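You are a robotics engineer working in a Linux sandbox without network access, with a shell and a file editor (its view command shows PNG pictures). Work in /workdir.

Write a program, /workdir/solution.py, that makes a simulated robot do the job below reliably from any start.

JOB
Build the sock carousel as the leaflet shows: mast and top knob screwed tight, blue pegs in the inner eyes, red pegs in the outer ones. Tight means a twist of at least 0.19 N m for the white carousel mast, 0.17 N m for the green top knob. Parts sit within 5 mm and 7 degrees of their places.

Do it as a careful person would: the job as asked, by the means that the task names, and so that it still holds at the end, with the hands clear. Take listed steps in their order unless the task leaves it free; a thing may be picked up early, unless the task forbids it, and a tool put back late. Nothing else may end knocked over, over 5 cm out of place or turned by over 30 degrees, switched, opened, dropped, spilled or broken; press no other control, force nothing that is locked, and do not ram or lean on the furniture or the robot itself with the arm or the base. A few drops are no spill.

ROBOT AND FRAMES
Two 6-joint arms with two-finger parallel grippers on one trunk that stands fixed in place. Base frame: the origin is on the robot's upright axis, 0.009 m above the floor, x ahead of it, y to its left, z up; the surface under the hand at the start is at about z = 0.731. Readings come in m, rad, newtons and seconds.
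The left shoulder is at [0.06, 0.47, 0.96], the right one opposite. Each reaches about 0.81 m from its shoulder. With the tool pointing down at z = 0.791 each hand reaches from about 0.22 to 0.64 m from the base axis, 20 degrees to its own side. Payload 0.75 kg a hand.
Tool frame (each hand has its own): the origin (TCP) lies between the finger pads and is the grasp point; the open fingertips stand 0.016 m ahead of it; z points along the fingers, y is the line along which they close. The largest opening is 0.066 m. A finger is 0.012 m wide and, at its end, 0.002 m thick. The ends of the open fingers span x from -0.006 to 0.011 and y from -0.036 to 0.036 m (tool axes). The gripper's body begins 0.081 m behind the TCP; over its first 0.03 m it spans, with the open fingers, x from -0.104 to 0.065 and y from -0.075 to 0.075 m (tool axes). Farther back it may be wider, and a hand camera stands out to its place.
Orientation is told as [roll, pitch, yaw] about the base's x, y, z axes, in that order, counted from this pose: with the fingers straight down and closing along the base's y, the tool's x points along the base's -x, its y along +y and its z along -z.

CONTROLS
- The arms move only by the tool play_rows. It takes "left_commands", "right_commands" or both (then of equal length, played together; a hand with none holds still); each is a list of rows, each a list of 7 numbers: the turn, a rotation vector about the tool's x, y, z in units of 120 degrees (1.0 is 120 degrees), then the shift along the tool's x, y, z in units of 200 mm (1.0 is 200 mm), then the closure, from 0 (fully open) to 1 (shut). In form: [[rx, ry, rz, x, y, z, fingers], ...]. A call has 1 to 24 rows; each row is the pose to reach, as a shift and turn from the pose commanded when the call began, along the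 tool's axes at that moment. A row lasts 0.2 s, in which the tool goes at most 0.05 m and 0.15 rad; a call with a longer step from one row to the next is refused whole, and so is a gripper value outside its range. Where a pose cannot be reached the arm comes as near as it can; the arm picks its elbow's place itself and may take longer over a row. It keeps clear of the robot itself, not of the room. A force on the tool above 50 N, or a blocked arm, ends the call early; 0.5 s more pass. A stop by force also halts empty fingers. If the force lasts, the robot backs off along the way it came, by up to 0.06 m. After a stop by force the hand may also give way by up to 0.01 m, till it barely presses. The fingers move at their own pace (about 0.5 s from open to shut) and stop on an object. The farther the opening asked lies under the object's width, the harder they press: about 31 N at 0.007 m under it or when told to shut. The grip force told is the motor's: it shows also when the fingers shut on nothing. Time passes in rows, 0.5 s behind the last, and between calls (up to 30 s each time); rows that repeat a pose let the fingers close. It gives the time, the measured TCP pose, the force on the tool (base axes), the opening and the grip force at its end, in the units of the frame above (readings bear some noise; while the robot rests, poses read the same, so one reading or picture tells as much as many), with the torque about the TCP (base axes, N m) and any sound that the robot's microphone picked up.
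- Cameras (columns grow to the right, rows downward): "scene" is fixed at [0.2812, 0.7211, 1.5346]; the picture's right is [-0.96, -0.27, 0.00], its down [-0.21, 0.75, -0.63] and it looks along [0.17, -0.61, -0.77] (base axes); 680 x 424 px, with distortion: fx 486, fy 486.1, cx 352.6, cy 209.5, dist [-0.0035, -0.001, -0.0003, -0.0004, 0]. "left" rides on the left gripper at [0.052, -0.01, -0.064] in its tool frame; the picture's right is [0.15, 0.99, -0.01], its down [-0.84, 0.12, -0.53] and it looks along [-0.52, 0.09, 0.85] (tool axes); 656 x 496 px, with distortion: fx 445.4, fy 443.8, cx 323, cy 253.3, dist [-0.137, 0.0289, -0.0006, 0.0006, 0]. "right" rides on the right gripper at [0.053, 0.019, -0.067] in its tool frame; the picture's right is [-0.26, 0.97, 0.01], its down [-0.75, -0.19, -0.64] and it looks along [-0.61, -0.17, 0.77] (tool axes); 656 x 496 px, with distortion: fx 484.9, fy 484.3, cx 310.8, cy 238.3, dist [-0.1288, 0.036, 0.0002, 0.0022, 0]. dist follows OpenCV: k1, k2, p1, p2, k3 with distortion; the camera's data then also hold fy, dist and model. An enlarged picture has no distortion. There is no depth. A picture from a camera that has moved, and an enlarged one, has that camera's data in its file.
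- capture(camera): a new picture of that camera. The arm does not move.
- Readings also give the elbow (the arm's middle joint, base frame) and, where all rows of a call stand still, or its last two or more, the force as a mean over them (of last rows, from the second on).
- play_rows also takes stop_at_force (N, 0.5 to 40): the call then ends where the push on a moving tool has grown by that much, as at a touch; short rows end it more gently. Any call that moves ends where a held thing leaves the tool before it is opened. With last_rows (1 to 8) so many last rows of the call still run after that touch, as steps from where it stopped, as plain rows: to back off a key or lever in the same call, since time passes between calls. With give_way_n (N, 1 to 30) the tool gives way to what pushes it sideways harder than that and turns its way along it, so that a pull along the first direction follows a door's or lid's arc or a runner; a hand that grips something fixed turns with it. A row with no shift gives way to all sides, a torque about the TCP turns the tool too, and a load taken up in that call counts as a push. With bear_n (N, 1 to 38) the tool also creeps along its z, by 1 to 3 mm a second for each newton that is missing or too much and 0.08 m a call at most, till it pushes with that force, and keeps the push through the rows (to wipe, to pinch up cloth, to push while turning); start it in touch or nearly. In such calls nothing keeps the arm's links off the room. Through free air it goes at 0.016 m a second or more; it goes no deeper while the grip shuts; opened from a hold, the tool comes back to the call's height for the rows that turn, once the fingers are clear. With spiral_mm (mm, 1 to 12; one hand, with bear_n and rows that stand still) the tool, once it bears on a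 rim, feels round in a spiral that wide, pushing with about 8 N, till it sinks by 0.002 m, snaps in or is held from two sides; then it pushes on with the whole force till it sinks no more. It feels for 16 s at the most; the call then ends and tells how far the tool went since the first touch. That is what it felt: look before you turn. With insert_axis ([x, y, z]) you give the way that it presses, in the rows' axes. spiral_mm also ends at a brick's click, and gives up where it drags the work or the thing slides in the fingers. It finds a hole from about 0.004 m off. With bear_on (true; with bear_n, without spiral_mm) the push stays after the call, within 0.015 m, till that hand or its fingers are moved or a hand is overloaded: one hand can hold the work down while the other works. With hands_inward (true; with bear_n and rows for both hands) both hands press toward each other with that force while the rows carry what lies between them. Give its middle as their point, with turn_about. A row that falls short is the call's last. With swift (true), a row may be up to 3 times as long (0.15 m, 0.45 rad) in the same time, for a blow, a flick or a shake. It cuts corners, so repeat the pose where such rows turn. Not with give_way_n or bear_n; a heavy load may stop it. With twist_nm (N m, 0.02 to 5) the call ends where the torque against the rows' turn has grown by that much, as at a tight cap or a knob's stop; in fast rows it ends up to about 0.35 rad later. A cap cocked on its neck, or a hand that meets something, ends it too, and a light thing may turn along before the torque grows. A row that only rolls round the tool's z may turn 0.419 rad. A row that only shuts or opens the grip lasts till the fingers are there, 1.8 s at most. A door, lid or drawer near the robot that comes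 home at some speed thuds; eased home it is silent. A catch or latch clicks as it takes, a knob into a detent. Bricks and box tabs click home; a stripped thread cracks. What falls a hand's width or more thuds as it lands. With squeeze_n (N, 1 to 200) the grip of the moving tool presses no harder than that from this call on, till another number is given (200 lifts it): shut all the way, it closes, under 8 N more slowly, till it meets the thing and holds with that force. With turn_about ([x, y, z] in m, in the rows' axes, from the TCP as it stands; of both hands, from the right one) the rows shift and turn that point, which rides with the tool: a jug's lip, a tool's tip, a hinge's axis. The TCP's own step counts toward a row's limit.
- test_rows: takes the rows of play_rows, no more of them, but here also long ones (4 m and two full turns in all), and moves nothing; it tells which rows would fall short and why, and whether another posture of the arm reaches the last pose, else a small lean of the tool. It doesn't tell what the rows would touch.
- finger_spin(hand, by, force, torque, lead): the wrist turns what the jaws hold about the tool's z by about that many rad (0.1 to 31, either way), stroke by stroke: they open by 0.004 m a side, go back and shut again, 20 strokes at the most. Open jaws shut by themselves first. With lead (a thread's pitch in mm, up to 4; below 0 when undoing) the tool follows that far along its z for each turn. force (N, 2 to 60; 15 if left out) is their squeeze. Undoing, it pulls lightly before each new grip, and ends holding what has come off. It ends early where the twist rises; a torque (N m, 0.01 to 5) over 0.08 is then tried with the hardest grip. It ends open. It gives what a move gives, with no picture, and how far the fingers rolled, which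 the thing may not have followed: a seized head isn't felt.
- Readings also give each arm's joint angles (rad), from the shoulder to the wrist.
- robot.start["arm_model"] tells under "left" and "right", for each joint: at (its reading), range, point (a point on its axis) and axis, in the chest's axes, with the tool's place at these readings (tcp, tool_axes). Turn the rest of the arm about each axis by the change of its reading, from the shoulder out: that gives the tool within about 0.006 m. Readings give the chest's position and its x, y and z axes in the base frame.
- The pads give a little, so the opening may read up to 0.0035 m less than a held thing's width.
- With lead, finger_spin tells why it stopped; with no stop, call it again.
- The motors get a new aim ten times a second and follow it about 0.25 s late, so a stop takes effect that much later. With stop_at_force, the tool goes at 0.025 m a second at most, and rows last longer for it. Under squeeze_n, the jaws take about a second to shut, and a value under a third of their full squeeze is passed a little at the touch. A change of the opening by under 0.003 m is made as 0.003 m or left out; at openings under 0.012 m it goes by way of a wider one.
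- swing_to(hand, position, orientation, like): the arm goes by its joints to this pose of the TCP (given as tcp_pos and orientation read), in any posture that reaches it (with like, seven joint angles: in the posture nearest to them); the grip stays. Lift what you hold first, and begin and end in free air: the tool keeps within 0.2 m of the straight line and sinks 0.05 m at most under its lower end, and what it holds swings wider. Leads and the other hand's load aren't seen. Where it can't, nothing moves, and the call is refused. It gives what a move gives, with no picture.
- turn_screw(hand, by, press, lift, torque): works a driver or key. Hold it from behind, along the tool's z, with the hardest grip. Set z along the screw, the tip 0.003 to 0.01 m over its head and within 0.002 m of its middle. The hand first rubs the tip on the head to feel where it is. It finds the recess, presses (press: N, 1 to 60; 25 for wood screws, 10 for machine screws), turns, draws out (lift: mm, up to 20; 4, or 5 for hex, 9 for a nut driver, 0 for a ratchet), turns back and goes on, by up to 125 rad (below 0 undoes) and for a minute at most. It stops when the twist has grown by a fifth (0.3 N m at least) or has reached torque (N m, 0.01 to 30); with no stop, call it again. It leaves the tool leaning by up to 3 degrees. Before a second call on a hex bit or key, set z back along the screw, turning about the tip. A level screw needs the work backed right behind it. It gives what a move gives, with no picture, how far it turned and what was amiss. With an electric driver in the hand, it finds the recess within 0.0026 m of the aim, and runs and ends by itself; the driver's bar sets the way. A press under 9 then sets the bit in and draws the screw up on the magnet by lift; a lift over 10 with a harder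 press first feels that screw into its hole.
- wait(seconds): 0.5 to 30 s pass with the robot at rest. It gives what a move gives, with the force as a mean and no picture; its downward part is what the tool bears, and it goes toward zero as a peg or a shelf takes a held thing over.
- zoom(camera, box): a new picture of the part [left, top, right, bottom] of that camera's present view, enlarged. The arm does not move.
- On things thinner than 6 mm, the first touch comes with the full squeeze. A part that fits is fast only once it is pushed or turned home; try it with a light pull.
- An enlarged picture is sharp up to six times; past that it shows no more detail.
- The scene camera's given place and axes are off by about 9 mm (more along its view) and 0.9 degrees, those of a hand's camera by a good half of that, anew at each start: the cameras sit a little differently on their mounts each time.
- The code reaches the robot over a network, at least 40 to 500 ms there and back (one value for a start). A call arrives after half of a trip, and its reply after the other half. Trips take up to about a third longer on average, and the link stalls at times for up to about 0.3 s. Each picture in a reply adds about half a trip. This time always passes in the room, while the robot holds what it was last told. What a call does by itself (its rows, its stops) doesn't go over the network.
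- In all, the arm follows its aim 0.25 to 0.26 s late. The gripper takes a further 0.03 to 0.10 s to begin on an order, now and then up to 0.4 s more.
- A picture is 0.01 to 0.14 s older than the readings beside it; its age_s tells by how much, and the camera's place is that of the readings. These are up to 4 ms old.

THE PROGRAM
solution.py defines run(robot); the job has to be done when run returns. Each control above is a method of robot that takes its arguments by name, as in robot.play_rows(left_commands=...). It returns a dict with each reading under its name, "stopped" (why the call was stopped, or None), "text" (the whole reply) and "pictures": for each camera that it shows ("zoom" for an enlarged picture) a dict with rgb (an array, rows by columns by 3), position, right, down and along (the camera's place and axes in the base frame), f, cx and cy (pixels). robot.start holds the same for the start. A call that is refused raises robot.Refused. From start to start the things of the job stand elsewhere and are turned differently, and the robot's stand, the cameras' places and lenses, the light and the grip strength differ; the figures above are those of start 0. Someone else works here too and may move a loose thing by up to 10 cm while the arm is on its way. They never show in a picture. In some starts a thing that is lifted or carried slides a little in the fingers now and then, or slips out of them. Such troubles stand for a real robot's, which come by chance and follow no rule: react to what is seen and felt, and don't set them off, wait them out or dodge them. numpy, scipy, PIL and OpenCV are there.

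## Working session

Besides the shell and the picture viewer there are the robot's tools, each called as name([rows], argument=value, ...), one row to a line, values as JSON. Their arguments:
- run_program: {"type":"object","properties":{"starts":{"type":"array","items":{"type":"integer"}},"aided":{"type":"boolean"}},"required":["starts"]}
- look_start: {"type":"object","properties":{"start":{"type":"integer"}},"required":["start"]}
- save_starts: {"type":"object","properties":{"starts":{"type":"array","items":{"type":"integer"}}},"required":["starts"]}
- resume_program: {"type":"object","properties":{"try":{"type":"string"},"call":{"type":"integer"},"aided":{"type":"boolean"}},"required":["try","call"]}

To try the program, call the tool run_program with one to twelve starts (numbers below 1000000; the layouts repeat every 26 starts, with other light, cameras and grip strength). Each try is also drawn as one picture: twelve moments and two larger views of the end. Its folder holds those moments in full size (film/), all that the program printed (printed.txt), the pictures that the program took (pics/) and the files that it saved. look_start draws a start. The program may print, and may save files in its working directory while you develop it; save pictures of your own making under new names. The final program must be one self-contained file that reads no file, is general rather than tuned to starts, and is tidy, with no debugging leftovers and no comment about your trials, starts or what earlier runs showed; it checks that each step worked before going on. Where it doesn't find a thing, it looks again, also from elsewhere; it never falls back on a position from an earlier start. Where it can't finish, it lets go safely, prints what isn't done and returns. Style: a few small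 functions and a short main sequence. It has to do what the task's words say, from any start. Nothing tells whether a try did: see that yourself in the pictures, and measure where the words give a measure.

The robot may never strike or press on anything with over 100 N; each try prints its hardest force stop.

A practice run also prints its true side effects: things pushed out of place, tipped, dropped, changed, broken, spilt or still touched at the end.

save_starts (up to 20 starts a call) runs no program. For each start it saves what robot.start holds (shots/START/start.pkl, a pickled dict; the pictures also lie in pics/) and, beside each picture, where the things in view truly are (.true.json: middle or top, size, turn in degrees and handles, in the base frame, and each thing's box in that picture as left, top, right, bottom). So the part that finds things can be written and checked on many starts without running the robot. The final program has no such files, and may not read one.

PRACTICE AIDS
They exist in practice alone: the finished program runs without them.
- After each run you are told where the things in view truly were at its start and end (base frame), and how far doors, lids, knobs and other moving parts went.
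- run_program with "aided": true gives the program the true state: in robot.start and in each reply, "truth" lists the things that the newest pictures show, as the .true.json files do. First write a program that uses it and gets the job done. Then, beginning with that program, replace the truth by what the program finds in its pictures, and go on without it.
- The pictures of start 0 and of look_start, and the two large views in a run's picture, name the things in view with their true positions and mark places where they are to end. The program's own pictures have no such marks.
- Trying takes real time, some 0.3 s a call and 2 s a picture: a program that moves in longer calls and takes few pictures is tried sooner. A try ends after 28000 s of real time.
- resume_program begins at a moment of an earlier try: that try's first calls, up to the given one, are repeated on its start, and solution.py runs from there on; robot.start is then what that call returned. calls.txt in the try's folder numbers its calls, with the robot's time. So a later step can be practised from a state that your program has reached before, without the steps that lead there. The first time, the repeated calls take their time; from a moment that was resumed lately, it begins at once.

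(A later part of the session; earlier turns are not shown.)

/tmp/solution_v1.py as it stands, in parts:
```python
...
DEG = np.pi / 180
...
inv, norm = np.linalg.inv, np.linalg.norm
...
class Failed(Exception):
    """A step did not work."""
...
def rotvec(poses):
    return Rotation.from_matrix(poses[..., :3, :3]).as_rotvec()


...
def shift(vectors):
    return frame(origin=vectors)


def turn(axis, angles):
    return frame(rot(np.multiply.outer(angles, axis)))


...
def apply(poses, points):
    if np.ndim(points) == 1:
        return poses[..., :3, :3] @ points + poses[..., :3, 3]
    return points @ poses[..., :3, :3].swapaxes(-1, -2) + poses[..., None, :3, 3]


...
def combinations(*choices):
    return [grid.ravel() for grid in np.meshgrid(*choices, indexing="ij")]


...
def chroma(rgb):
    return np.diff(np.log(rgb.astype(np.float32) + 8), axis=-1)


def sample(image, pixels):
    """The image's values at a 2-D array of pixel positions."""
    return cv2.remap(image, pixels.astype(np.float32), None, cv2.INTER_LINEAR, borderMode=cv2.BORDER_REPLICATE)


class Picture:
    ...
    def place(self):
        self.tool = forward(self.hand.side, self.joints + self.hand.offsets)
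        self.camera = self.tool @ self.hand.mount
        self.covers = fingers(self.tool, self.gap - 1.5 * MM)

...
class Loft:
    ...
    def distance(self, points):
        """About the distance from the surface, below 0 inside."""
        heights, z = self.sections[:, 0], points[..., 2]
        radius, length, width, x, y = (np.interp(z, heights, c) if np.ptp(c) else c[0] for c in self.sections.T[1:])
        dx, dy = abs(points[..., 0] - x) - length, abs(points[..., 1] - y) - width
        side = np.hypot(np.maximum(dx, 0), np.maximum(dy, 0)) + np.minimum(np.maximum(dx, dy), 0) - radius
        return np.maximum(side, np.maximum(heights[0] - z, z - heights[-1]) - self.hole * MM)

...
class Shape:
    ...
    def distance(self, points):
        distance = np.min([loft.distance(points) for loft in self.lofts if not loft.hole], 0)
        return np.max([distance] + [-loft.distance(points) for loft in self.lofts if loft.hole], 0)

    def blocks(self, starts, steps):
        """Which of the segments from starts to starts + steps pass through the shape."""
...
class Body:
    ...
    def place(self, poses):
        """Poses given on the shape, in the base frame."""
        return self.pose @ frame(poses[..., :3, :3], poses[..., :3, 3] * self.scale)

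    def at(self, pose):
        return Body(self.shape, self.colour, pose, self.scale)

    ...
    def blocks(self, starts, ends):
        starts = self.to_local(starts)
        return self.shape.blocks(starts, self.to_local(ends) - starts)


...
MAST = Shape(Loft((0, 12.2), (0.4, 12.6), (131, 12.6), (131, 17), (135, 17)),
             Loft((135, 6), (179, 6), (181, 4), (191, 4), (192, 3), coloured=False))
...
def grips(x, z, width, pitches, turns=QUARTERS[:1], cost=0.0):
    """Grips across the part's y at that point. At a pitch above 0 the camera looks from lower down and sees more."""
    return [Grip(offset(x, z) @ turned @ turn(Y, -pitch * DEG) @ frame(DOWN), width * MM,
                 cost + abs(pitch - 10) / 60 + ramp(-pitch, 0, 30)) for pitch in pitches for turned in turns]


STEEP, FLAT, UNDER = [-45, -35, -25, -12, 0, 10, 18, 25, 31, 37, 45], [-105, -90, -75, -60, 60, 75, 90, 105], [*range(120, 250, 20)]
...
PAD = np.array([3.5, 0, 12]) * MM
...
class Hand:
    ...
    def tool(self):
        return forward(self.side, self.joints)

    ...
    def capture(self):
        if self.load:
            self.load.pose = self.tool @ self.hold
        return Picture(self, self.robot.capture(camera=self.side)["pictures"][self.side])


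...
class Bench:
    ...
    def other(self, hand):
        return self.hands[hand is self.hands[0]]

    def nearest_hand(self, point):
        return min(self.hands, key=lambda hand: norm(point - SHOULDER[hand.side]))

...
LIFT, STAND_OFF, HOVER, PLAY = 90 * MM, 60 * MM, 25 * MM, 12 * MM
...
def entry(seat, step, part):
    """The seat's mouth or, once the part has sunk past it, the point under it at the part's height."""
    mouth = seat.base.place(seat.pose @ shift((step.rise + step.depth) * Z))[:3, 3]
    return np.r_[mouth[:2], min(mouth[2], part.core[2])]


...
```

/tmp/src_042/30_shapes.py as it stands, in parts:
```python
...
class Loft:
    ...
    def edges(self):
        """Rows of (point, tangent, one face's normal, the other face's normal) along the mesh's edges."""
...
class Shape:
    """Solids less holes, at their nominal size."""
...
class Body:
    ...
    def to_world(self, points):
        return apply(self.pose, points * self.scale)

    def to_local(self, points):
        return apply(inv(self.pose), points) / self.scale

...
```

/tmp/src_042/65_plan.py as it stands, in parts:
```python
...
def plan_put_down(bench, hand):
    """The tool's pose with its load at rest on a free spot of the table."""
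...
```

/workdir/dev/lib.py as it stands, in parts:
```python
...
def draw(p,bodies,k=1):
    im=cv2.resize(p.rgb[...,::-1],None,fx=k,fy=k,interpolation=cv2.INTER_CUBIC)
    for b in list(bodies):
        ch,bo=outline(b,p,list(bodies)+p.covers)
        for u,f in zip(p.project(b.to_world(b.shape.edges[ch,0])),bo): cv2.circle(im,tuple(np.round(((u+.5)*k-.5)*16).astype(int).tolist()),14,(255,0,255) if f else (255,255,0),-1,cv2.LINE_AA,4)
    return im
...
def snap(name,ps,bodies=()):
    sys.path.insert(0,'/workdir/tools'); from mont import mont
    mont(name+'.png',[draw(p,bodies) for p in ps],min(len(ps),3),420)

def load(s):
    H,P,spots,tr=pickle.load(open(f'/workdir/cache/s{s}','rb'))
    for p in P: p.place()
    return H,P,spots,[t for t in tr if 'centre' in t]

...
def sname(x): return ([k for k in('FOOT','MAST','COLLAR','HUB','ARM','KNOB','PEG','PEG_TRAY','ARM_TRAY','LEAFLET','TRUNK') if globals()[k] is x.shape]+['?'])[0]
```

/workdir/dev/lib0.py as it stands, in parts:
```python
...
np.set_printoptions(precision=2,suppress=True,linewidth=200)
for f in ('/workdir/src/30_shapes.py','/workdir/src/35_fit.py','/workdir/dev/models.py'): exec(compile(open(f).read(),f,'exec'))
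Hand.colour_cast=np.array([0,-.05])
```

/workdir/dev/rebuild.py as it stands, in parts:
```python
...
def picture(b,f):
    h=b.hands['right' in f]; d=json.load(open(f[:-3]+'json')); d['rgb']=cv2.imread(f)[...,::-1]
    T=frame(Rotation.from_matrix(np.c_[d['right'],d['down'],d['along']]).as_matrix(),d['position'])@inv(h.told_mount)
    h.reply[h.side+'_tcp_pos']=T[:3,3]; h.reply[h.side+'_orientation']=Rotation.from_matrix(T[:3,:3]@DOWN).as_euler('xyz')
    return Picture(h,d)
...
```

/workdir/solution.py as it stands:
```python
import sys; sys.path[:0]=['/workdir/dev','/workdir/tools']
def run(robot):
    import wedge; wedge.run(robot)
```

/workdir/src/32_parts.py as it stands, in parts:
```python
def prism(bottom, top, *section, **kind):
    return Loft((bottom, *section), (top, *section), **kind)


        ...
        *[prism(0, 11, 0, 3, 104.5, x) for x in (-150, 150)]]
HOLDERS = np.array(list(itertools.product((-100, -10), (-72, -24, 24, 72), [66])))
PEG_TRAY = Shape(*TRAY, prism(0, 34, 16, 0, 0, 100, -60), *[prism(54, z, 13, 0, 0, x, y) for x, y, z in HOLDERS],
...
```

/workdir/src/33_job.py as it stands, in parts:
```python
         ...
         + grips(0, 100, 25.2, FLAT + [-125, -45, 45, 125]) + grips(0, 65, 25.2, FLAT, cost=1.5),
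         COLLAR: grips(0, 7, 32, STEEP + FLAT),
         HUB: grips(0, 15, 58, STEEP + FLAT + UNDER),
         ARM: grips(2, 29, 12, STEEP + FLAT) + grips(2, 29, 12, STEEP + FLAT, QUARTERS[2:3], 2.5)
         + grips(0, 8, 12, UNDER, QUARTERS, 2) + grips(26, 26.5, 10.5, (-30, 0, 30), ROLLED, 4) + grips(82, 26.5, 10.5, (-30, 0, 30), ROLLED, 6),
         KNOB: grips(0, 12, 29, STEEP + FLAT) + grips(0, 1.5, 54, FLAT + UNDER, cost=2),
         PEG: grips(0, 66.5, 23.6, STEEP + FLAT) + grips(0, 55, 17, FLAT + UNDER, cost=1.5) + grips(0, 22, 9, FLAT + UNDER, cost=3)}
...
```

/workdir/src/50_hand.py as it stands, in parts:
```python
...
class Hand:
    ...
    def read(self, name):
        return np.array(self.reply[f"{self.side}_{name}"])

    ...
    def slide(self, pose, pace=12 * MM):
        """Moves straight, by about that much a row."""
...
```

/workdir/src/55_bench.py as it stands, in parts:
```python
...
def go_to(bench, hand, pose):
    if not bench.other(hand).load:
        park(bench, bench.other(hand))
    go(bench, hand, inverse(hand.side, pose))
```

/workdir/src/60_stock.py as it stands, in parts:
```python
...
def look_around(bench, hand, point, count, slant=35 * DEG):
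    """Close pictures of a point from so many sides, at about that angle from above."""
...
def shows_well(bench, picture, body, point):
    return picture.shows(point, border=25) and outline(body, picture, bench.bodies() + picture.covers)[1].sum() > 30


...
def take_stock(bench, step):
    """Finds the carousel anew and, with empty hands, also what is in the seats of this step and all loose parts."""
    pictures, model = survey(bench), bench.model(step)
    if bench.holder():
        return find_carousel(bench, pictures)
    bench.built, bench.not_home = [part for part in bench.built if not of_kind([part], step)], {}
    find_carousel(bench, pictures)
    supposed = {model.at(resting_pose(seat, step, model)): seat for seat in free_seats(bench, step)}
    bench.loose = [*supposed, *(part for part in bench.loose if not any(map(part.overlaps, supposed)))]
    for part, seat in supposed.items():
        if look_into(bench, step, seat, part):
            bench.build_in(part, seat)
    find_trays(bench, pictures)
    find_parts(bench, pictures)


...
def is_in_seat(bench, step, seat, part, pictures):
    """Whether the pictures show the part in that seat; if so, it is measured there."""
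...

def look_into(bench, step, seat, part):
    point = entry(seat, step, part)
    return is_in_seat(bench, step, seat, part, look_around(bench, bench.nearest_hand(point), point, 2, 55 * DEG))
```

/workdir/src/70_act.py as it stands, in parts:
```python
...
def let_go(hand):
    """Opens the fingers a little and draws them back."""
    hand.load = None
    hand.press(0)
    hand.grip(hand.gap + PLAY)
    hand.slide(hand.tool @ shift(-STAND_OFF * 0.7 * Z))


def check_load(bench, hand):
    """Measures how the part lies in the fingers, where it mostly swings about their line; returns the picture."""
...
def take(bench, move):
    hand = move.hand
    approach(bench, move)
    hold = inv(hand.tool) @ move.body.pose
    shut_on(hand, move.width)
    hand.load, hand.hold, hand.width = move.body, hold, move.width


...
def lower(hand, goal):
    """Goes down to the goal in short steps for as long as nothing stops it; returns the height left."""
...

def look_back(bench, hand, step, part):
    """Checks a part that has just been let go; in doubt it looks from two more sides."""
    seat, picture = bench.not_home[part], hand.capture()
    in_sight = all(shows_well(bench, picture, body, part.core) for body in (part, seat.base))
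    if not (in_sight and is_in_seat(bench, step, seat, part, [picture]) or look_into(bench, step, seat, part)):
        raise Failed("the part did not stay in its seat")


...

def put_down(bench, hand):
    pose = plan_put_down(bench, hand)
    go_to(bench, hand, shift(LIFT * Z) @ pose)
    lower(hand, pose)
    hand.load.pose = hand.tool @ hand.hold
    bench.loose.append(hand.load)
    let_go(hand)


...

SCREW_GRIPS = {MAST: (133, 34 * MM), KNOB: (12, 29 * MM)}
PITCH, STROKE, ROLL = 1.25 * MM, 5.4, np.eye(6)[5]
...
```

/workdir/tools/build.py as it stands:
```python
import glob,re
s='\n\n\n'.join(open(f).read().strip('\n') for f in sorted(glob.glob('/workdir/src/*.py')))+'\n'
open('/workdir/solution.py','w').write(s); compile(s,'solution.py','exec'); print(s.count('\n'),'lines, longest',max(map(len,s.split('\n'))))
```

resume_program(try="045_start23", call=322, aided=true)

```text
start 23: the program ran to its end; ended at 667 s after 37 calls; force stops 2, the hardest at 51 N; side effects: sc hub is still touched; sc tray arms does not stay where it was left; sc arm3 does not stay where it was left; picture: runs/049_start23/film.png
truly, at the start (base frame, m): weighted carousel foot middle [0.478, 0.058, 0.763], turned -134.0 degrees; black thrust collar middle [0.543, 0.275, 0.747], turned 141.0 degrees; green square hub middle [0.456, 0.464, 0.758], turned -4.0 degrees; white carousel arm middle [0.329, 0.328, 0.76], turned 88.0 degrees; blue swivel peg middle [0.382, -0.216, 0.785], turned 131.0 degrees; red swivel peg middle [0.394, -0.113, 0.785], turned -96.0 degrees; white carousel arm middle [0.395, 0.359, 0.758], turned 86.0 degrees; blue swivel peg middle [0.388, -0.165, 0.785], turned -81.0 degrees; red swivel peg middle [0.292, -0.154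, 0.785], turned -97.0 degrees; white carousel arm middle [0.436, 0.339, 0.759], turned 84.0 degrees; blue swivel peg middle [0.286, -0.205, 0.785], turned 97.0 degrees; red swivel peg middle [0.28, -0.257, 0.785], turned -89.0 degrees; white carousel arm middle [0.49, 0.365, 0.757], turned 68.0 degrees; blue swivel peg middle [0.297, -0.103, 0.785], turned -94.0 degrees; red swivel peg middle [0.377, -0.268, 0.785], turned -96.0 degrees; white carousel mast middle [0.473, -0.335, 0.755], turned 176.0 degrees
truly, at the end (base frame, m): weighted carousel foot middle [0.329, 0.055, 0.763], turned -131.0 degrees; black thrust collar middle [0.329, 0.055, 0.925], turned 95.0 degrees; green square hub middle [0.46, 0.485, 0.786], turned -4.0 degrees; white carousel arm middle [0.333, 0.346, 0.781], turned 88.0 degrees; blue swivel peg middle [0.382, -0.216, 0.785], turned 131.0 degrees; red swivel peg middle [0.394, -0.113, 0.785], turned -96.0 degrees; white carousel arm middle [0.408, 0.391, 0.779], turned 90.0 degrees; blue swivel peg middle [0.388, -0.165, 0.785], turned -81.0 degrees; red swivel peg middle [0.292, -0.154, 0.785], turned -97.0 degrees; white carousel arm middle [0.439, 0.356, 0.779], turned 82.0 degrees; blue swivel peg middle [0.286, -0.205, 0.785], turned 97.0 degrees; red swivel peg middle [0.28, -0.257, 0.785], turned -89.0 degrees; white carousel arm middle [0.496, 0.401, 0.776], turned 68.0 degrees; blue swivel peg middle [0.297, -0.103, 0.785], turned -94.0 degrees; white carousel mast middle [0.329, 0.055, 0.879], turned 175.0 degrees; green top knob middle [0.497, -0.145, 0.755], turned -32.0 degrees
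hub in tray [-13.51 111.39   2.89] yaw -90.00678494481285
0 p [464.7  460.06 771.73] F [4.4 0.2 7.2] T [-0.45  0.16  0.06] gap 61.6 None  hub [456. 464. 758.] y-4 t0.0
a6 p [465.17 458.01 770.52] F [-7.6  2.1  4.6] T [-1.54 -0.16 -0.14] gap 62.6 None  hub [457. 463. 758.] y-4 t1.0
a12 p [465.75 456.79 769.1 ] F [-8.4  4.8  7.2] T [-1.97 -0.07 -0.19] gap 64.0 None  hub [457. 463. 758.] y-4 t1.0
a18 p [466.49 455.93 771.52] F [-12.4   6.2  21.8] T [-5.66  1.05 -0.19] gap 65.8 None  hub [458. 463. 758.] y-4 t0.0
a24 p [471.78 450.18 781.49] F [1.5 1.  6.2] T [-2.75  0.81 -0.18] gap 65.8 stopped in row 4 (left hand): the force   hub [464. 459. 767.] y-5 t2.0
a30 p [476.79 443.73 791.6 ] F [3.1 0.4 4.6] T [-2.39  0.37 -0.24] gap 65.8 stopped in row 6 (left hand): the force   hub [469. 454. 776.] y-7 t4.0
a30 p [473.76 437.81 774.54] F [-4.4  1.5  3.1] T [-0.91 -0.2  -0.23] gap 30.1 stopped in row 7 (left hand): the held t  hub [468. 468. 758.] y-5 t0.0
a30 p [473.98 438.01 774.45] F [-6.8 -2.7 21.9] T [-0.62 -0.05 -0.23] gap 30.1 None  hub [468. 468. 758.] y-5 t0.0
w p [473.98 438.51 774.35] F [-6.5 -2.3 20.2] T [-0.79  0.22 -0.12] gap 30.1 None  hub [468. 468. 758.] y-5 t0.0
z12 p [475.53 436.86 789.05] F [  3.2   0.1 -11.4] T [-0.51 -0.04 -0.15] gap 28.7 None  hub [470. 467. 773.] y-5 t4.0
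z30 p [476.23 433.3  808.27] F [  3.5  -1.7 -11.5] T [-0.36 -0.18 -0.25] gap 26.9 None  hub [472. 464. 792.] y-6 t9.0
back p [466.37 460.38 811.21] F [  8.3  -0.5 -11.2] T [ 0.53 -0.28 -0.09] gap 23.4 None  hub [460. 485. 786.] y-4 t4.0
```

```bash
cd /workdir; cp /tmp/solution_v1.py solution.py
python - <<'EOF'
import sys; sys.path.insert(0,'/workdir/tools'); from ed import *
sub('33_','''GRIPS = {MAST''','''FINE, FINE_TURNS = range(-43, 44, 2), turn(Z, np.array([0, 5, 10]) * DEG)
GRIPS = {MAST''')
sub('33_','''COLLAR: grips(0, 7, 32, STEEP + FLAT),''','''COLLAR: grips(0, 7, 32, STEEP + FLAT) + grips(0, 8, 32, FINE, FINE_TURNS, 3),''')
sub('33_','''HUB: grips(0, 15, 58, STEEP + FLAT + UNDER),''','''HUB: grips(0, 15, 58, STEEP + FLAT + UNDER) + grips(0, 23, 58, FINE, cost=3),''')
sub('33_','''grips(0, 1.5, 54, FLAT + UNDER, cost=2),''','''grips(0, 1.5, 54, FLAT + UNDER, cost=2) + grips(0, 17, 29, FINE, FINE_TURNS, 3),''')
fn('look_into','''
def look_into(bench, step, seat, part):
    """Whether the part is in that seat. Glare can spoil one picture, so a clear single one will do as well."""
    point = entry(seat, step, part)
    pictures = look_around(bench, bench.nearest_hand(point), point, 2 + min(bench.setbacks, 1), 55 * DEG)
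    return is_in_seat(bench, step, seat, part, pictures) or any(shows_seated(bench, step, seat, part, p) for p in pictures)
''')
sub('60_','''def look_into(''','''def shows_seated(bench, step, seat, part, picture):
    in_sight = all(shows_well(bench, picture, body, part.core) for body in (part, seat.base))
    return in_sight and is_in_seat(bench, step, seat, part, [picture])


def look_into(''')
fn('look_back','''
def look_back(bench, hand, step, part):
    """Checks a part that has just been let go; in doubt it looks from more sides."""
    seat = bench.not_home[part]
    if not (shows_seated(bench, step, seat, part, hand.capture()) or look_into(bench, step, seat, part)):
        raise Failed("the part did not stay in its seat")
''')
open('/workdir/src/35_fit.py','a').write('''def stands_out(body, picture, covers):
    """From 0 to 1: how well the body's area in the picture agrees with a patch of one colour."""
    pixels = np.transpose(combinations(*np.linspace(0, picture.size - 1, 40).T, [1]))
    ends = apply(picture.camera, 0.5 * pixels @ inv(picture.lens).T)
    area, *hidden = (other.blocks(ends, picture.camera[:3, 3]) for other in (body, *covers, *picture.covers))
    free = ~np.any(hidden, 0)
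    colours, area = chroma(sample(cv2.blur(picture.rgb, (5, 5)), pixels[None, :, :2]))[0, free], area[free]
    if not area.any():
        return 0.0
    patch = norm(colours - np.median(colours[area], 0), axis=1) < 0.2
    return np.cov(patch, area)[0, 1] / (patch.std() * area.std() + 0.02)


''')
EOF
tail -c 300 src/60_stock.py | cat -A | tail -5; grep -n "return share" -A4 src/35_fit.py
cat > /tmp/y.py <<'EOF'
import sys; sys.path[:0]=['/workdir/dev']
import lib; from lib import *; from rebuild import picture
for n in range(13,25):
    b,P=pickle.load(open(f'/workdir/cache/p{n}','rb'))
    F={int(f.split('/')[-1].split('_')[0]):f for f in glob.glob(f'/workdir/runs/045_start{n}/pics/*.png')}
    last=[]; o=[]
    for k in sorted(F)[25:]:
        p=picture(b,F[k]); last=(last+[p])[-3:]
        if len(last)==3 and all(q.hand is p.hand for q in last) and norm(rotvec(inv(p.tool)@last[1].tool))<.12 and norm(p.tool[:3,3]-LIFT*Z-apply(last[1].tool,.025*Z))<.012:
            part=min(b.loose,key=lambda x:x.distance((apply(p.tool,PAD)-LIFT*Z)[None])[0]); part=part.at(shift(.088*Z)@part.pose)
            p.gap=GRIPS[part.shape][0].width*part.scale; p.place()
            t=min(b.trays,key=lambda t:norm(t.point()-part.core))
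            c,s=stands_out(t.at(shift(.088*Z)@t.pose),p,[part]),stands_out(t,p,[part])
            o.append('%s%.2f/%.2f'%(sname(part)[0],c,s)+('!%d'%k if c>s+.1 else ''))
    print(n,*o)
EOF
OMP_NUM_THREADS=1 python /tmp/y.py
```

```text
    point = entry(seat, step, part)$
    pictures = look_around(bench, bench.nearest_hand(point), point, 2 + min(bench.setbacks, 1), 55 * DEG)$
    return is_in_seat(bench, step, seat, part, pictures) or any(shows_seated(bench, step, seat, part, p) for p in pictures)$
$
$
95:    return share
96-
97-
98-def stands_out(body, picture, covers):
99-    """From 0 to 1: how well the body's area in the picture agrees with a patch of one colour."""
13 M0.15/0.17 C0.45/0.23!311 H0.66/0.28!346 A-0.17/0.00 A0.64/0.35!447 A0.54/0.44!475 A-0.05/0.19 K0.08/0.03 P0.39/0.27!712 P0.42/0.14!774 P-0.01/0.00 P0.45/0.25!930 P0.33/0.14!1002 P-0.24/0.24 P0.37/0.11!1172 P0.47/0.22!1267
14 M-0.31/0.62 C0.36/0.44 H0.72/-0.00!368 A0.24/0.63 A0.29/0.62 A0.30/0.59 A0.00/0.65 K0.48/0.90 P0.05/0.20 P0.41/0.85 P0.30/0.23 P0.55/0.82 P0.23/0.51 P0.33/0.83 P0.48/0.73 P-0.17/0.69 P0.61/0.89 P0.02/0.24
15 M0.74/0.88 C0.21/0.70 H-0.36/0.86 A0.16/0.69 A0.61/0.76 A0.05/0.75 A0.14/0.80 K0.17/0.65 P0.44/0.77 P0.20/0.78 P0.06/0.46 P0.50/0.52 P0.63/0.66 K0.23/0.09!1176 P0.26/0.53 P0.67/0.45!1362
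16 M0.35/0.02!157 A0.43/0.70 C0.21/0.71 H-0.06/0.82 A0.48/0.69 A0.40/0.74 A0.38/0.83 A0.23/0.87 K0.11/0.88 P0.58/0.74 P0.24/0.73 P0.65/0.13!862 P0.46/0.81 P0.45/0.80 P0.27/0.33 P0.61/0.70 P0.57/0.75 A0.62/0.81
17 M0.04/0.34 P0.07/0.07 C0.13/-0.05!320 H0.39/0.35 A0.00/0.42 A0.45/0.40 A0.06/0.30 A0.53/0.78 K0.33/0.45 P0.06/0.03 P0.50/0.46 P0.54/0.16!731 P0.13/0.38 P0.42/0.36 P0.29/0.31 P0.58/0.42!1058 P0.57/0.41!1137 P0.68/0.64 P0.07/0.07
18 M0.71/0.82 C0.15/0.83 H-0.03/0.62 A0.40/0.75 A0.38/0.75 A0.44/0.79 A0.60/0.86
19 M0.18/0.07!143 C0.49/0.08!275 H0.40/0.21!307 A0.43/0.11!350 A0.25/0.30 A0.06/0.16 A0.63/0.55 K0.28/0.06!474 P0.49/0.25!654 P0.60/0.30!710 P0.06/0.35 P0.37/0.00!842 P0.47/0.31!916 P0.54/0.47 P0.21/0.16 P0.37/0.41
20 M0.37/0.60 C0.05/0.43 H-0.13/0.43 A0.11/0.50 A0.13/0.55 A0.68/0.57!737 A0.57/0.58 K0.50/0.73 P0.16/0.28 P0.48/0.73 P0.42/0.00!1040 P0.37/0.57 P0.37/0.71 P0.12/0.59 P0.23/0.61 P0.62/0.70 P-0.00/0.00 P0.02/0.07
21 M-0.11/0.72 C0.04/0.84 H-0.08/0.88 A0.31/0.68 A0.36/0.77 A0.52/0.79 A0.40/0.84 K0.21/0.60 P0.32/0.75 P0.22/0.04!785 P0.16/0.60 P0.34/0.00!949 P0.53/0.81 P0.15/0.33 P0.44/0.86 P0.66/0.89
22 M0.66/0.73 A0.28/0.57 C0.08/0.82 H0.31/0.00!445 A0.31/0.67 A0.35/0.76 A0.29/0.74 A0.75/0.89 K0.53/0.60 A0.36/0.52 P0.57/0.80 P-0.13/0.58 P0.46/0.54 P0.46/0.72 P0.51/0.74 P-0.10/0.68 P0.48/0.83 P0.61/0.86 A0.41/0.54
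23 M0.76/0.82 C0.42/0.88 H0.81/0.33!366
24 M0.23/0.48 P0.03/0.48 C0.20/0.80 H0.25/0.72 A0.26/0.66 A0.64/0.76 A0.05/0.69 A0.00/0.78 K0.66/0.18!521 P0.12/0.14 P0.52/0.72 P0.47/-0.14!1259 P-0.05/0.00 P0.01/0.00 P-0.03/0.79 P-0.12/0.67 P0.60/0.89 P0.38/0.87 P0.27/0.41
```

```bash
cd /workdir; cat > /tmp/y.py <<'EOF'
import sys; sys.path[:0]=['/workdir/dev']
import lib; from lib import *; from rebuild import picture
for n in range(13,25):
    b,P=pickle.load(open(f'/workdir/cache/p{n}','rb'))
    F={int(f.split('/')[-1].split('_')[0]):f for f in glob.glob(f'/workdir/runs/045_start{n}/pics/*.png')}
    last=[]; o=[]
    for k in sorted(F)[25:]:
        p=picture(b,F[k]); last=(last+[p])[-3:]
        if len(last)==3 and all(q.hand is p.hand for q in last) and norm(rotvec(inv(p.tool)@last[1].tool))<.12 and norm(p.tool[:3,3]-LIFT*Z-apply(last[1].tool,.025*Z))<.012:
            part0=min(b.loose,key=lambda x:x.distance((apply(p.tool,PAD)-LIFT*Z)[None])[0]); part=part0.at(shift(.088*Z)@part0.pose)
            p.gap=GRIPS[part.shape][0].width*part.scale; p.place()
            t=min(b.trays,key=lambda t:norm(t.point()-part.core))
            deep=int(np.sum(part0.distance(t.to_world(t.shape.edges[:,0]))<-6*MM))
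            c=t.at(shift(.088*Z)@t.pose); m=fit([c],[p],[part],4*MM,(.03,.03,.03,.003,.003,.003,0),part.core)
            if deep or m.share>.35: o.append('%s%d %.2f/%.0f deep %d |'%(sname(part)[0],k,*m,deep))
            if n==23 and k==366: cv2.imwrite('/workdir/view/a.png',draw(p,[c,part]))
    print(n,*o)
for n in [*range(13),36]:
    known,trays,T=pickle.load(open(f'/workdir/cache/k{n}','rb'))
    print(n,[(sname(x),d) for x in known[4:] for t in known[:3] if t.shape is not LEAFLET for d in [int(np.sum(x.distance(t.to_world(t.shape.edges[:,0]))<-6*MM))] if d],end=' ')
EOF
OMP_NUM_THREADS=1 python /tmp/y.py
```

```text
13
14
15
16 A471 0.50/-7 deep 0 |
17
18
19
20
21
22
23
24
0 [] 1 [] 2 [] 3 [] 4 [] 5 [] 6 [] 7 [] 8 [] 9 [('PEG', 1), ('PEG', 9)] 10 [] 11 [] 12 [] 36 [] 
```

View /workdir/view/a.png

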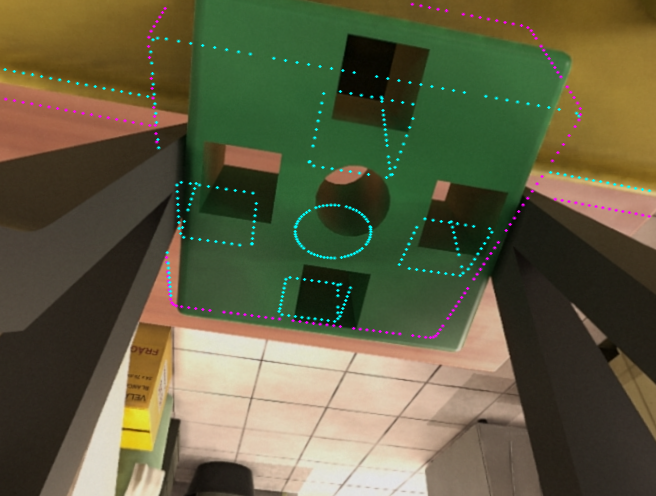

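```bash
cd /workdir; cat > /tmp/z.py <<'EOF'
import sys; sys.path[:0]=['/workdir/dev']
import lib; from lib import *
RIM=Shape(*TRAY[1:])
for n in [*range(25),36]:
    known,trays,T=pickle.load(open(f'/workdir/cache/k{n}','rb'))
    e=RIM.edges[:,0]; e=e[e[:,2]>.0105]-.003*Z
    print(n,[(sname(x),d) for x in known[4:] for t in known[:3] if t.shape is not LEAFLET for d in [int(np.sum(x.distance(t.to_world(e))<-2*MM))] if d],end=' ')
EOF
OMP_NUM_THREADS=1 python /tmp/z.py
```

```text
0 [] 1 [] 2 [] 3 [] 4 [] 5 [] 6 [] 7 [('MAST', 10)] 8 [] 9 [] 10 [] 11 [] 12 [] 13 [] 14 [] 15 [] 16 [] 17 [] 18 [] 19 [] 20 [] 21 [] 22 [] 23 [('HUB', 42)] 24 [] 36 [] 
```

```bash
cd /workdir; python - <<'EOF'
import sys; sys.path.insert(0,'/workdir/tools'); from ed import *
sub('32_','''HOLDERS = ''','''RIM = prism(7, 8, 10, 140, 94.5).edges()[:, 0]
HOLDERS = ''')
sub('35_','def stands_out(body, picture, covers):','def stands_out(body, picture, cover):')
sub('35_','(body, *covers, *picture.covers))','(body, cover, *picture.covers))')
fn('pick_up','''
def set_down(bench, hand, pose):
    lower(hand, pose)
    hand.load.pose = hand.tool @ hand.hold
    bench.loose.append(hand.load)
    let_go(hand)


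def pick_up(bench, move):
    """Lifts the part. If it sat deep on a tray's rim and the tray comes along, it is set down again."""
    take(bench, move)
    hand, part, gripped = move.hand, move.body, move.hand.tool
    rims = [tray for tray in bench.trays if np.sum(part.shape.lofts[0].distance(part.to_local(tray.to_world(RIM))) < -3 * MM) > 40]
    bench.loose.remove(part)
    hand.slide(shift(LIFT * Z) @ gripped)
    picture = check_load(bench, hand)
    for tray in rims:
        if stands_out(tray.at(shift(LIFT * Z) @ tray.pose), picture, part) > stands_out(tray, picture, part) + 0.2:
            set_down(bench, hand, gripped)
            raise Failed("the part is stuck fast on its tray")
''')
fn('put_down','''
def put_down(bench, hand):
    pose = plan_put_down(bench, hand)
    go_to(bench, hand, shift(LIFT * Z) @ pose)
    set_down(bench, hand, pose)
''')
EOF
cat > /tmp/z.py <<'EOF'
import sys; sys.path[:0]=['/workdir/dev']
import lib; from lib import *
for n in [*range(25),36]:
    known,trays,T=pickle.load(open(f'/workdir/cache/k{n}','rb'))
    o=[(sname(x),d) for x in known[4:] for t in known[:3] if t.shape is not LEAFLET for d in [int(np.sum(x.shape.lofts[0].distance(x.to_local(t.to_world(RIM)))<-3*MM))] if d]
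    if o: print(n,o)
EOF
export OMP_NUM_THREADS=1; python /tmp/z.py; (python dev/mock.py 18 22 13 > /tmp/a.txt 2>&1 &) ; python dev/mock.py 24 12 16 > /tmp/b.txt 2>&1; sleep 25; cat /tmp/a.txt /tmp/b.txt
```

```text
23 [('HUB', 70)]
18 (569 732) [look 5] (506 625) m:R105/7.4 c:L10/0.4 h:L10/0.7 a:L-0/0.9 a:L0/0.9 a:L10/1.0 SPIN-45 a:L0/0.9 k:R31/6.5 b:R18/0.2 b:R25/0.7 b:R45/1.1 SPIN135 b:R18/0.4 r:R25/0.6 r:R45/1.2 SPIN45 r:R10/0.1 SPIN180 r:R10/0.1 The carousel is built.
| sim 1713 calls 775 pics 245 cpu 46
22 (609 725) [look 5] (503 618) m:R75/2.3 c:L10/0.4 h:L10/2.1 a:L10/0.7 a:L0/0.8 a:L0/0.8 SPIN45 a:L0/1.0 k:R31/1.9 b:R18/0.4 b:R25/0.6 b:R45/1.1 SPIN135 b:R18/0.4 r:R25/0.5 r:R45/1.5 SPIN45 r:R10/0.2 SPIN180 r:R10/0.2 The carousel is built.
| sim 1563 calls 736 pics 218 cpu 36
13 (560 629) [look 5] (494 588) m:R75/1.5 c:L10/2.0 h:R18/2.2 a:L-0/1.4 a:L0/1.5 a:L10/1.6 SPIN-45 a:L-0/1.5 k:L10/0.2 b:R10/0.1 b:R18/0.6 b:R37/0.9 b:R37/1.0 r:R10/0.1 r:R45/1.0 r:R60/1.5 SPIN90 r:R10/0.1 The carousel is built.
| sim 1706 calls 756 pics 242 cpu 33
24 (523 613) (494 583) m:R31/0.5 c:L10/0.3 h:L10/2.1 a:L10/0.7 a:L0/0.8 a:L-0/0.8 SPIN-45 a:L0/0.8 k:R25/0.4 b:R10/0.2 b:R25/0.6 b:R31/0.8 b:R45/1.5 r:R10/0.1 r:R37/0.9 SPIN90 r:R10/0.2 SPIN90 r:R10/0.2 The carousel is built.
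| sim 1676 calls 752 pics 237 cpu 35
12 (727 605) [look 5] (607 500) m:R90/1.8 c:L25/2.9 h:R10/0.6 a:L31/2.6 a:L-12/3.2 SPIN45 a:L31/2.8 a:L-25/3.5 k:L25/0.7 b:R10/0.2 b:R18/0.5 b:R10/0.5 b:R25/0.5 r:R10/0.2 r:R31/0.7 r:R37/0.8 SPIN135 r:R10/0.2 The carousel is built.
| sim 1726 calls 768 pics 254 cpu 43
16 (617 623) (502 609) m:R31/0.5 c:L10/0.3 h:L10/0.2 a:L0/1.2 a:L0/1.2 a:L-0/1.5 SPIN-45 a:L-0/1.3 k:R25/1.0 b:R10/0.2 b:R25/0.6 b:R37/0.8 b:R45/1.2 r:R10/0.2 r:R37/1.0 SPIN90 r:R10/0.2 SPIN90 r:R10/0.2 The carousel is built.
| sim 1469 calls 700 pics 213 cpu 30
```

```bash
cd /workdir; python tools/build.py; cp solution.py /tmp/solution_v2.py; python -c "import ast;ast.parse(open('/workdir/solution.py').read())"; wc -l solution.py
```

```text
1864 lines, longest 145
1864 solution.py
```

run_program(starts=[127,122,128,25])

```text
start 127: the program ran to its end; ended at 1521 s after 862 calls; force stops 0; side effects: sc tray arms was pushed out of place; picture: runs/050_start127/film.png
truly, at the start (base frame, m): weighted carousel foot middle [0.478, 0.058, 0.763], turned -134.0 degrees; black thrust collar middle [0.543, 0.275, 0.747], turned 141.0 degrees; green square hub middle [0.456, 0.464, 0.758], turned -4.0 degrees; white carousel arm middle [0.329, 0.328, 0.76], turned 88.0 degrees; blue swivel peg middle [0.382, -0.216, 0.785], turned 131.0 degrees; red swivel peg middle [0.394, -0.113, 0.785], turned -96.0 degrees; white carousel arm middle [0.395, 0.359, 0.758], turned 86.0 degrees; blue swivel peg middle [0.388, -0.165, 0.785], turned -81.0 degrees; red swivel peg middle [0.292, -0.154, 0.785], turned -97.0 degrees; white carousel arm middle [0.436, 0.339, 0.759], turned 84.0 degrees; blue swivel peg middle [0.286, -0.205, 0.785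], turned 97.0 degrees; red swivel peg middle [0.28, -0.257, 0.785], turned -89.0 degrees; white carousel arm middle [0.49, 0.365, 0.757], turned 68.0 degrees; blue swivel peg middle [0.297, -0.103, 0.785], turned -94.0 degrees; red swivel peg middle [0.377, -0.268, 0.785], turned -96.0 degrees; white carousel mast middle [0.472, -0.335, 0.755], turned 176.0 degrees
truly, at the end (base frame, m): weighted carousel foot middle [0.325, 0.059, 0.763], turned -127.0 degrees; black thrust collar middle [0.324, 0.059, 0.925], turned 84.0 degrees; green square hub middle [0.493, 0.137, 0.77], turned 29.0 degrees; blue swivel peg middle [0.383, -0.216, 0.785], turned 131.0 degrees; red swivel peg middle [0.393, -0.113, 0.785], turned -96.0 degrees; white carousel arm middle [0.246, 0.176, 0.752], turned -173.0 degrees; blue swivel peg middle [0.388, -0.165, 0.785], turned -82.0 degrees; red swivel peg middle [0.292, -0.154, 0.785], turned -97.0 degrees; white carousel arm middle [0.263, 0.113, 0.756], turned -66.0 degrees; blue swivel peg middle [0.286, -0.206, 0.785], turned 97.0 degrees; red swivel peg middle [0.281, -0.257, 0.785], turned -89.0 degrees; white carousel arm middle [0.384, 0.388, 0.752], turned -168.0 degrees; blue swivel peg middle [0.298, -0.103, 0.785], turned -94.0 degrees; red swivel peg middle [0.377, -0.268, 0.785], turned -96.0 degrees; white carousel mast middle [0.325, 0.059, 0.879], turned 173.0 degrees; green top knob middle [0.519, -0.167, 0.755], turned -39.0 degrees
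Setback (green hub): the part is stuck fast on its tray
Setback (green hub): the part slipped out of the fingers
Setback (green hub): a part is not where it was
Setback (green hub): a part is not where it was
Setback (green hub): the part slipped out of the fingers
Setback (green hub): something is in the fingers' way
Setback (green hub): something is in the fingers' way
Giving up: something is in the fingers' way. Not done: green hub, white arms, green knob, blue pegs, red pegs, the last check of tightness.

start 122: the program ran to its end; ended at 3115 s after 1775 calls; force stops 0; side effects: none; picture: runs/050_start122/film.png
truly, at the start (base frame, m): weighted carousel foot middle [0.503, 0.107, 0.755], turned 165.0 degrees; black thrust collar middle [0.539, 0.316, 0.74], turned 21.0 degrees; green square hub middle [0.495, 0.435, 0.75], turned 114.0 degrees; white carousel arm middle [0.302, 0.299, 0.753], turned 109.0 degrees; blue swivel peg middle [0.423, -0.156, 0.776], turned -66.0 degrees; red swivel peg middle [0.507, -0.118, 0.776], turned -66.0 degrees; white carousel arm middle [0.338, 0.351, 0.749], turned 95.0 degrees; blue swivel peg middle [0.431, -0.224, 0.772], turned -98.0 degrees; red swivel peg middle [0.527, -0.163, 0.776], turned -66.0 degrees; white carousel arm middle [0.397, 0.345, 0.751], turned 114.0 degrees; blue swivel peg middle [0.463, -0.245, 0.776], turned -66.0 degrees; red swivel peg middle [0.547, -0.208, 0.776], turned -66.0 degrees; white carousel arm middle [0.446, 0.345, 0.753], turned 112.0 degrees; blue swivel peg middle [0.539, -0.258, 0.772], turned -34.0 degrees; red swivel peg middle [0.483, -0.29, 0.776], turned 127.0 degrees; white carousel mast middle [0.622, -0.298, 0.747], turned -160.0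 degrees
truly, at the end (base frame, m): weighted carousel foot middle [0.36, 0.081, 0.755], turned 165.0 degrees; green square hub middle [0.36, 0.081, 0.927], turned 113.0 degrees; white carousel arm middle [0.433, 0.112, 0.932], turned 23.0 degrees; blue swivel peg middle [0.389, 0.011, 0.925], turned -161.0 degrees; white carousel arm middle [0.391, 0.008, 0.932], turned -67.0 degrees; blue swivel peg middle [0.33, 0.152, 0.925], turned 2.0 degrees; red swivel peg middle [0.411, -0.04, 0.924], turned -50.0 degrees; white carousel arm middle [0.287, 0.05, 0.932], turned -157.0 degrees; blue swivel peg middle [0.43, 0.111, 0.925], turned 52.0 degrees; red swivel peg middle [0.309, 0.203, 0.925], turned 27.0 degrees; white carousel arm middle [0.329, 0.154, 0.933], turned 113.0 degrees; blue swivel peg middle [0.289, 0.051, 0.925], turned -66.0 degrees; red swivel peg middle [0.48, 0.132, 0.923], turned -64.0 degrees; green top knob middle [0.36, 0.081, 0.965], turned -9.0 degrees; carousel arm tray middle [0.413, 0.347, 0.746], turned -77.0 degrees
Setback (white arms): a part is not where it was
Setback (white arms): a part is not where it was
Setback (white arms): a part is not where it was
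Setback (white arms): the carousel is not where it was
The carousel is built.

start 128: the program ran to its end; ended at 2957 s after 1495 calls; force stops 0; side effects: none; picture: runs/050_start128/film.png
truly, at the start (base frame, m): weighted carousel foot middle [0.373, 0.058, 0.759], turned 33.0 degrees; black thrust collar middle [0.527, 0.296, 0.743], turned 53.0 degrees; green square hub middle [0.494, 0.395, 0.754], turned -64.0 degrees; white carousel arm middle [0.265, 0.327, 0.757], turned -82.0 degrees; blue swivel peg middle [0.332, -0.116, 0.781], turned 29.0 degrees; red swivel peg middle [0.345, -0.166, 0.781], turned -144.0 degrees; white carousel arm middle [0.318, 0.317, 0.757], turned 112.0 degrees; blue swivel peg middle [0.426, -0.092, 0.781], turned 93.0 degrees; red swivel peg middle [0.438, -0.142, 0.781], turned 55.0 degrees; white carousel arm middle [0.374, 0.361, 0.753], turned 88.0 degrees; blue swivel peg middle [0.358, -0.215, 0.781], turned 111.0 degrees; red swivel peg middle [0.451, -0.191, 0.781], turned 71.0 degrees; white carousel arm middle [0.416, 0.348, 0.755], turned 87.0 degrees; blue swivel peg middle [0.371, -0.265, 0.781], turned 144.0 degrees; red swivel peg middle [0.464, -0.241, 0.781], turned 95.0 degrees; white carousel mast middle [0.515, -0.238, 0.842], turned -83.0 degrees
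truly, at the end (base frame, m): weighted carousel foot middle [0.321, 0.061, 0.759], turned 28.0 degrees; green square hub middle [0.321, 0.061, 0.94], turned -60.0 degrees; white carousel arm middle [0.362, -0.011, 0.946], turned -60.0 degrees; red swivel peg middle [0.39, -0.059, 0.937], turned 156.0 degrees; white carousel arm middle [0.393, 0.103, 0.946], turned 30.0 degrees; blue swivel peg middle [0.39, 0.101, 0.938], turned -105.0 degrees; red swivel peg middle [0.253, 0.179, 0.936], turned -60.0 degrees; white carousel arm middle [0.28, 0.133, 0.946], turned 120.0 degrees; blue swivel peg middle [0.361, -0.009, 0.938], turned 152.0 degrees; white carousel arm middle [0.249, 0.02, 0.946], turned -150.0 degrees; blue swivel peg middle [0.281, 0.131, 0.938], turned 124.0 degrees; red swivel peg middle [0.44, 0.13, 0.936], turned -93.0 degrees; white carousel mast middle [0.321, 0.061, 0.874], turned 103.0 degrees; green top knob middle [0.321, 0.061, 0.98], turned -44.0 degrees; carousel arm tray middle [0.392, 0.344, 0.749], turned -82.0 degrees
Setback (green knob): a part is not where it was
Setback (red pegs): a part is not where it was
The carousel is built.

start 25: the program ran to its end; ended at 2404 s after 1278 calls; force stops 0; side effects: none; picture: runs/050_start25/film.png
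truly, at the start (base frame, m): weighted carousel foot middle [0.414, 0.027, 0.772], turned 168.0 degrees; black thrust collar middle [0.467, 0.275, 0.756], turned 94.0 degrees; green square hub middle [0.49, 0.385, 0.766], turned 34.0 degrees; white carousel arm middle [0.269, 0.325, 0.768], turned 86.0 degrees; blue swivel peg middle [0.276, -0.138, 0.793], turned -119.0 degrees; red swivel peg middle [0.37, -0.137, 0.793], turned -44.0 degrees; white carousel arm middle [0.315, 0.335, 0.767], turned 90.0 degrees; blue swivel peg middle [0.277, -0.188, 0.793], turned 116.0 degrees; red swivel peg middle [0.277, -0.239, 0.793], turned 36.0 degrees; white carousel arm middle [0.365, 0.342, 0.766], turned 93.0 degrees; blue swivel peg middle [0.371, -0.187, 0.793], turned 34.0 degrees; red swivel peg middle [0.371, -0.238, 0.793], turned -89.0 degrees; white carousel arm middle [0.417, 0.324, 0.767], turned 89.0 degrees; blue swivel peg middle [0.372, -0.288, 0.793], turned -94.0 degrees; red swivel peg middle [0.278, -0.289, 0.793], turned 158.0 degrees; white carousel mast middle [0.45, -0.349, 0.764], turned -178.0 degrees
truly, at the end (base frame, m): weighted carousel foot middle [0.301, 0.045, 0.772], turned 169.0 degrees; green square hub middle [0.301, 0.045, 0.949], turned 162.0 degrees; white carousel arm middle [0.277, -0.032, 0.954], turned -108.0 degrees; blue swivel peg middle [0.277, -0.03, 0.947], turned -29.0 degrees; red swivel peg middle [0.429, 0.005, 0.945], turned 75.0 degrees; white carousel arm middle [0.325, 0.123, 0.954], turned 72.0 degrees; blue swivel peg middle [0.225, 0.07, 0.948], turned 161.0 degrees; red swivel peg middle [0.261, -0.083, 0.946], turned -2.0 degrees; white carousel arm middle [0.223, 0.07, 0.954], turned 162.0 degrees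; blue swivel peg middle [0.325, 0.121, 0.947], turned -131.0 degrees; red swivel peg middle [0.341, 0.174, 0.945], turned 113.0 degrees; white carousel arm middle [0.379, 0.021, 0.954], turned -18.0 degrees; blue swivel peg middle [0.377, 0.022, 0.947], turned -2.0 degrees; red swivel peg middle [0.172, 0.087, 0.946], turned -147.0 degrees; white carousel mast middle [0.301, 0.045, 0.884], turned 22.0 degrees; green top knob middle [0.301, 0.045, 0.988], turned 160.0 degrees
The carousel is built.
```

View /workdir/runs/050_start127/film.png

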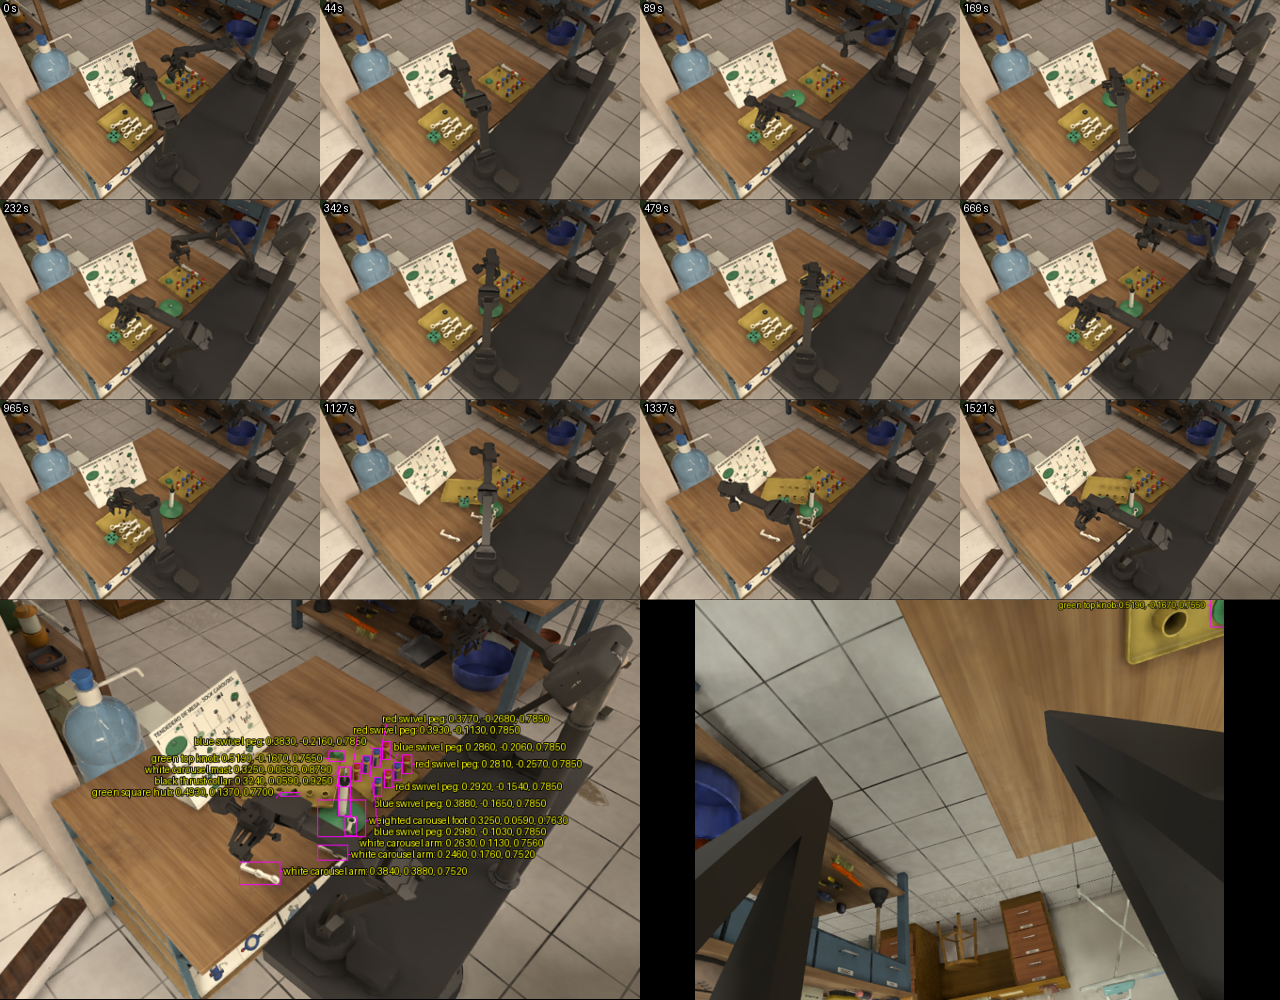

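```bash
cd /workdir; cat > tools/before.py <<'EOF'
"tools/before.py RUN_START: the pictures just before each repeated survey (i.e. each setback)"
import sys,glob,json,numpy as np
fs=sorted(glob.glob(f'/workdir/runs/{sys.argv[1]}/pics/*.png'),key=lambda f:int(f.split('/')[-1].split('_')[0]))[3:]
J=[json.load(open(f[:-3]+'json')) for f in fs]; V=np.array([np.r_[np.array(j['position'])*4,j['along'],j['right']] for j in J])
i=24
while i<len(fs)-3:
    if any(np.linalg.norm(V[i:i+3]-V[k:k+3],axis=1).max()<.75 for k in (0,12)):
        print(' '.join(f.split('/')[-1][:-4] for f in fs[i-3:i])); i+=20
    i+=1
EOF
for r in 050_start122 050_start128 045_start13 045_start15 045_start16 045_start20 045_start22; do echo $r; python tools/before.py $r; done
```

```text
050_start122
453_left 458_left 460_left
663_left 669_left 673_left
768_left 771_left 774_left
860_left 863_left 866_left
050_start128
550_left 554_left 560_right
1073_right 1095_right 1099_right
045_start13
1326_left 1332_left 1362_left
045_start15
959_left 978_left 984_right
045_start16
328_left 334_left 338_left
1134_left 1140_right 1142_right
045_start20
154_right 157_right 159_right
410_left 421_left 432_left
045_start22
095_right 098_right 105_left
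```

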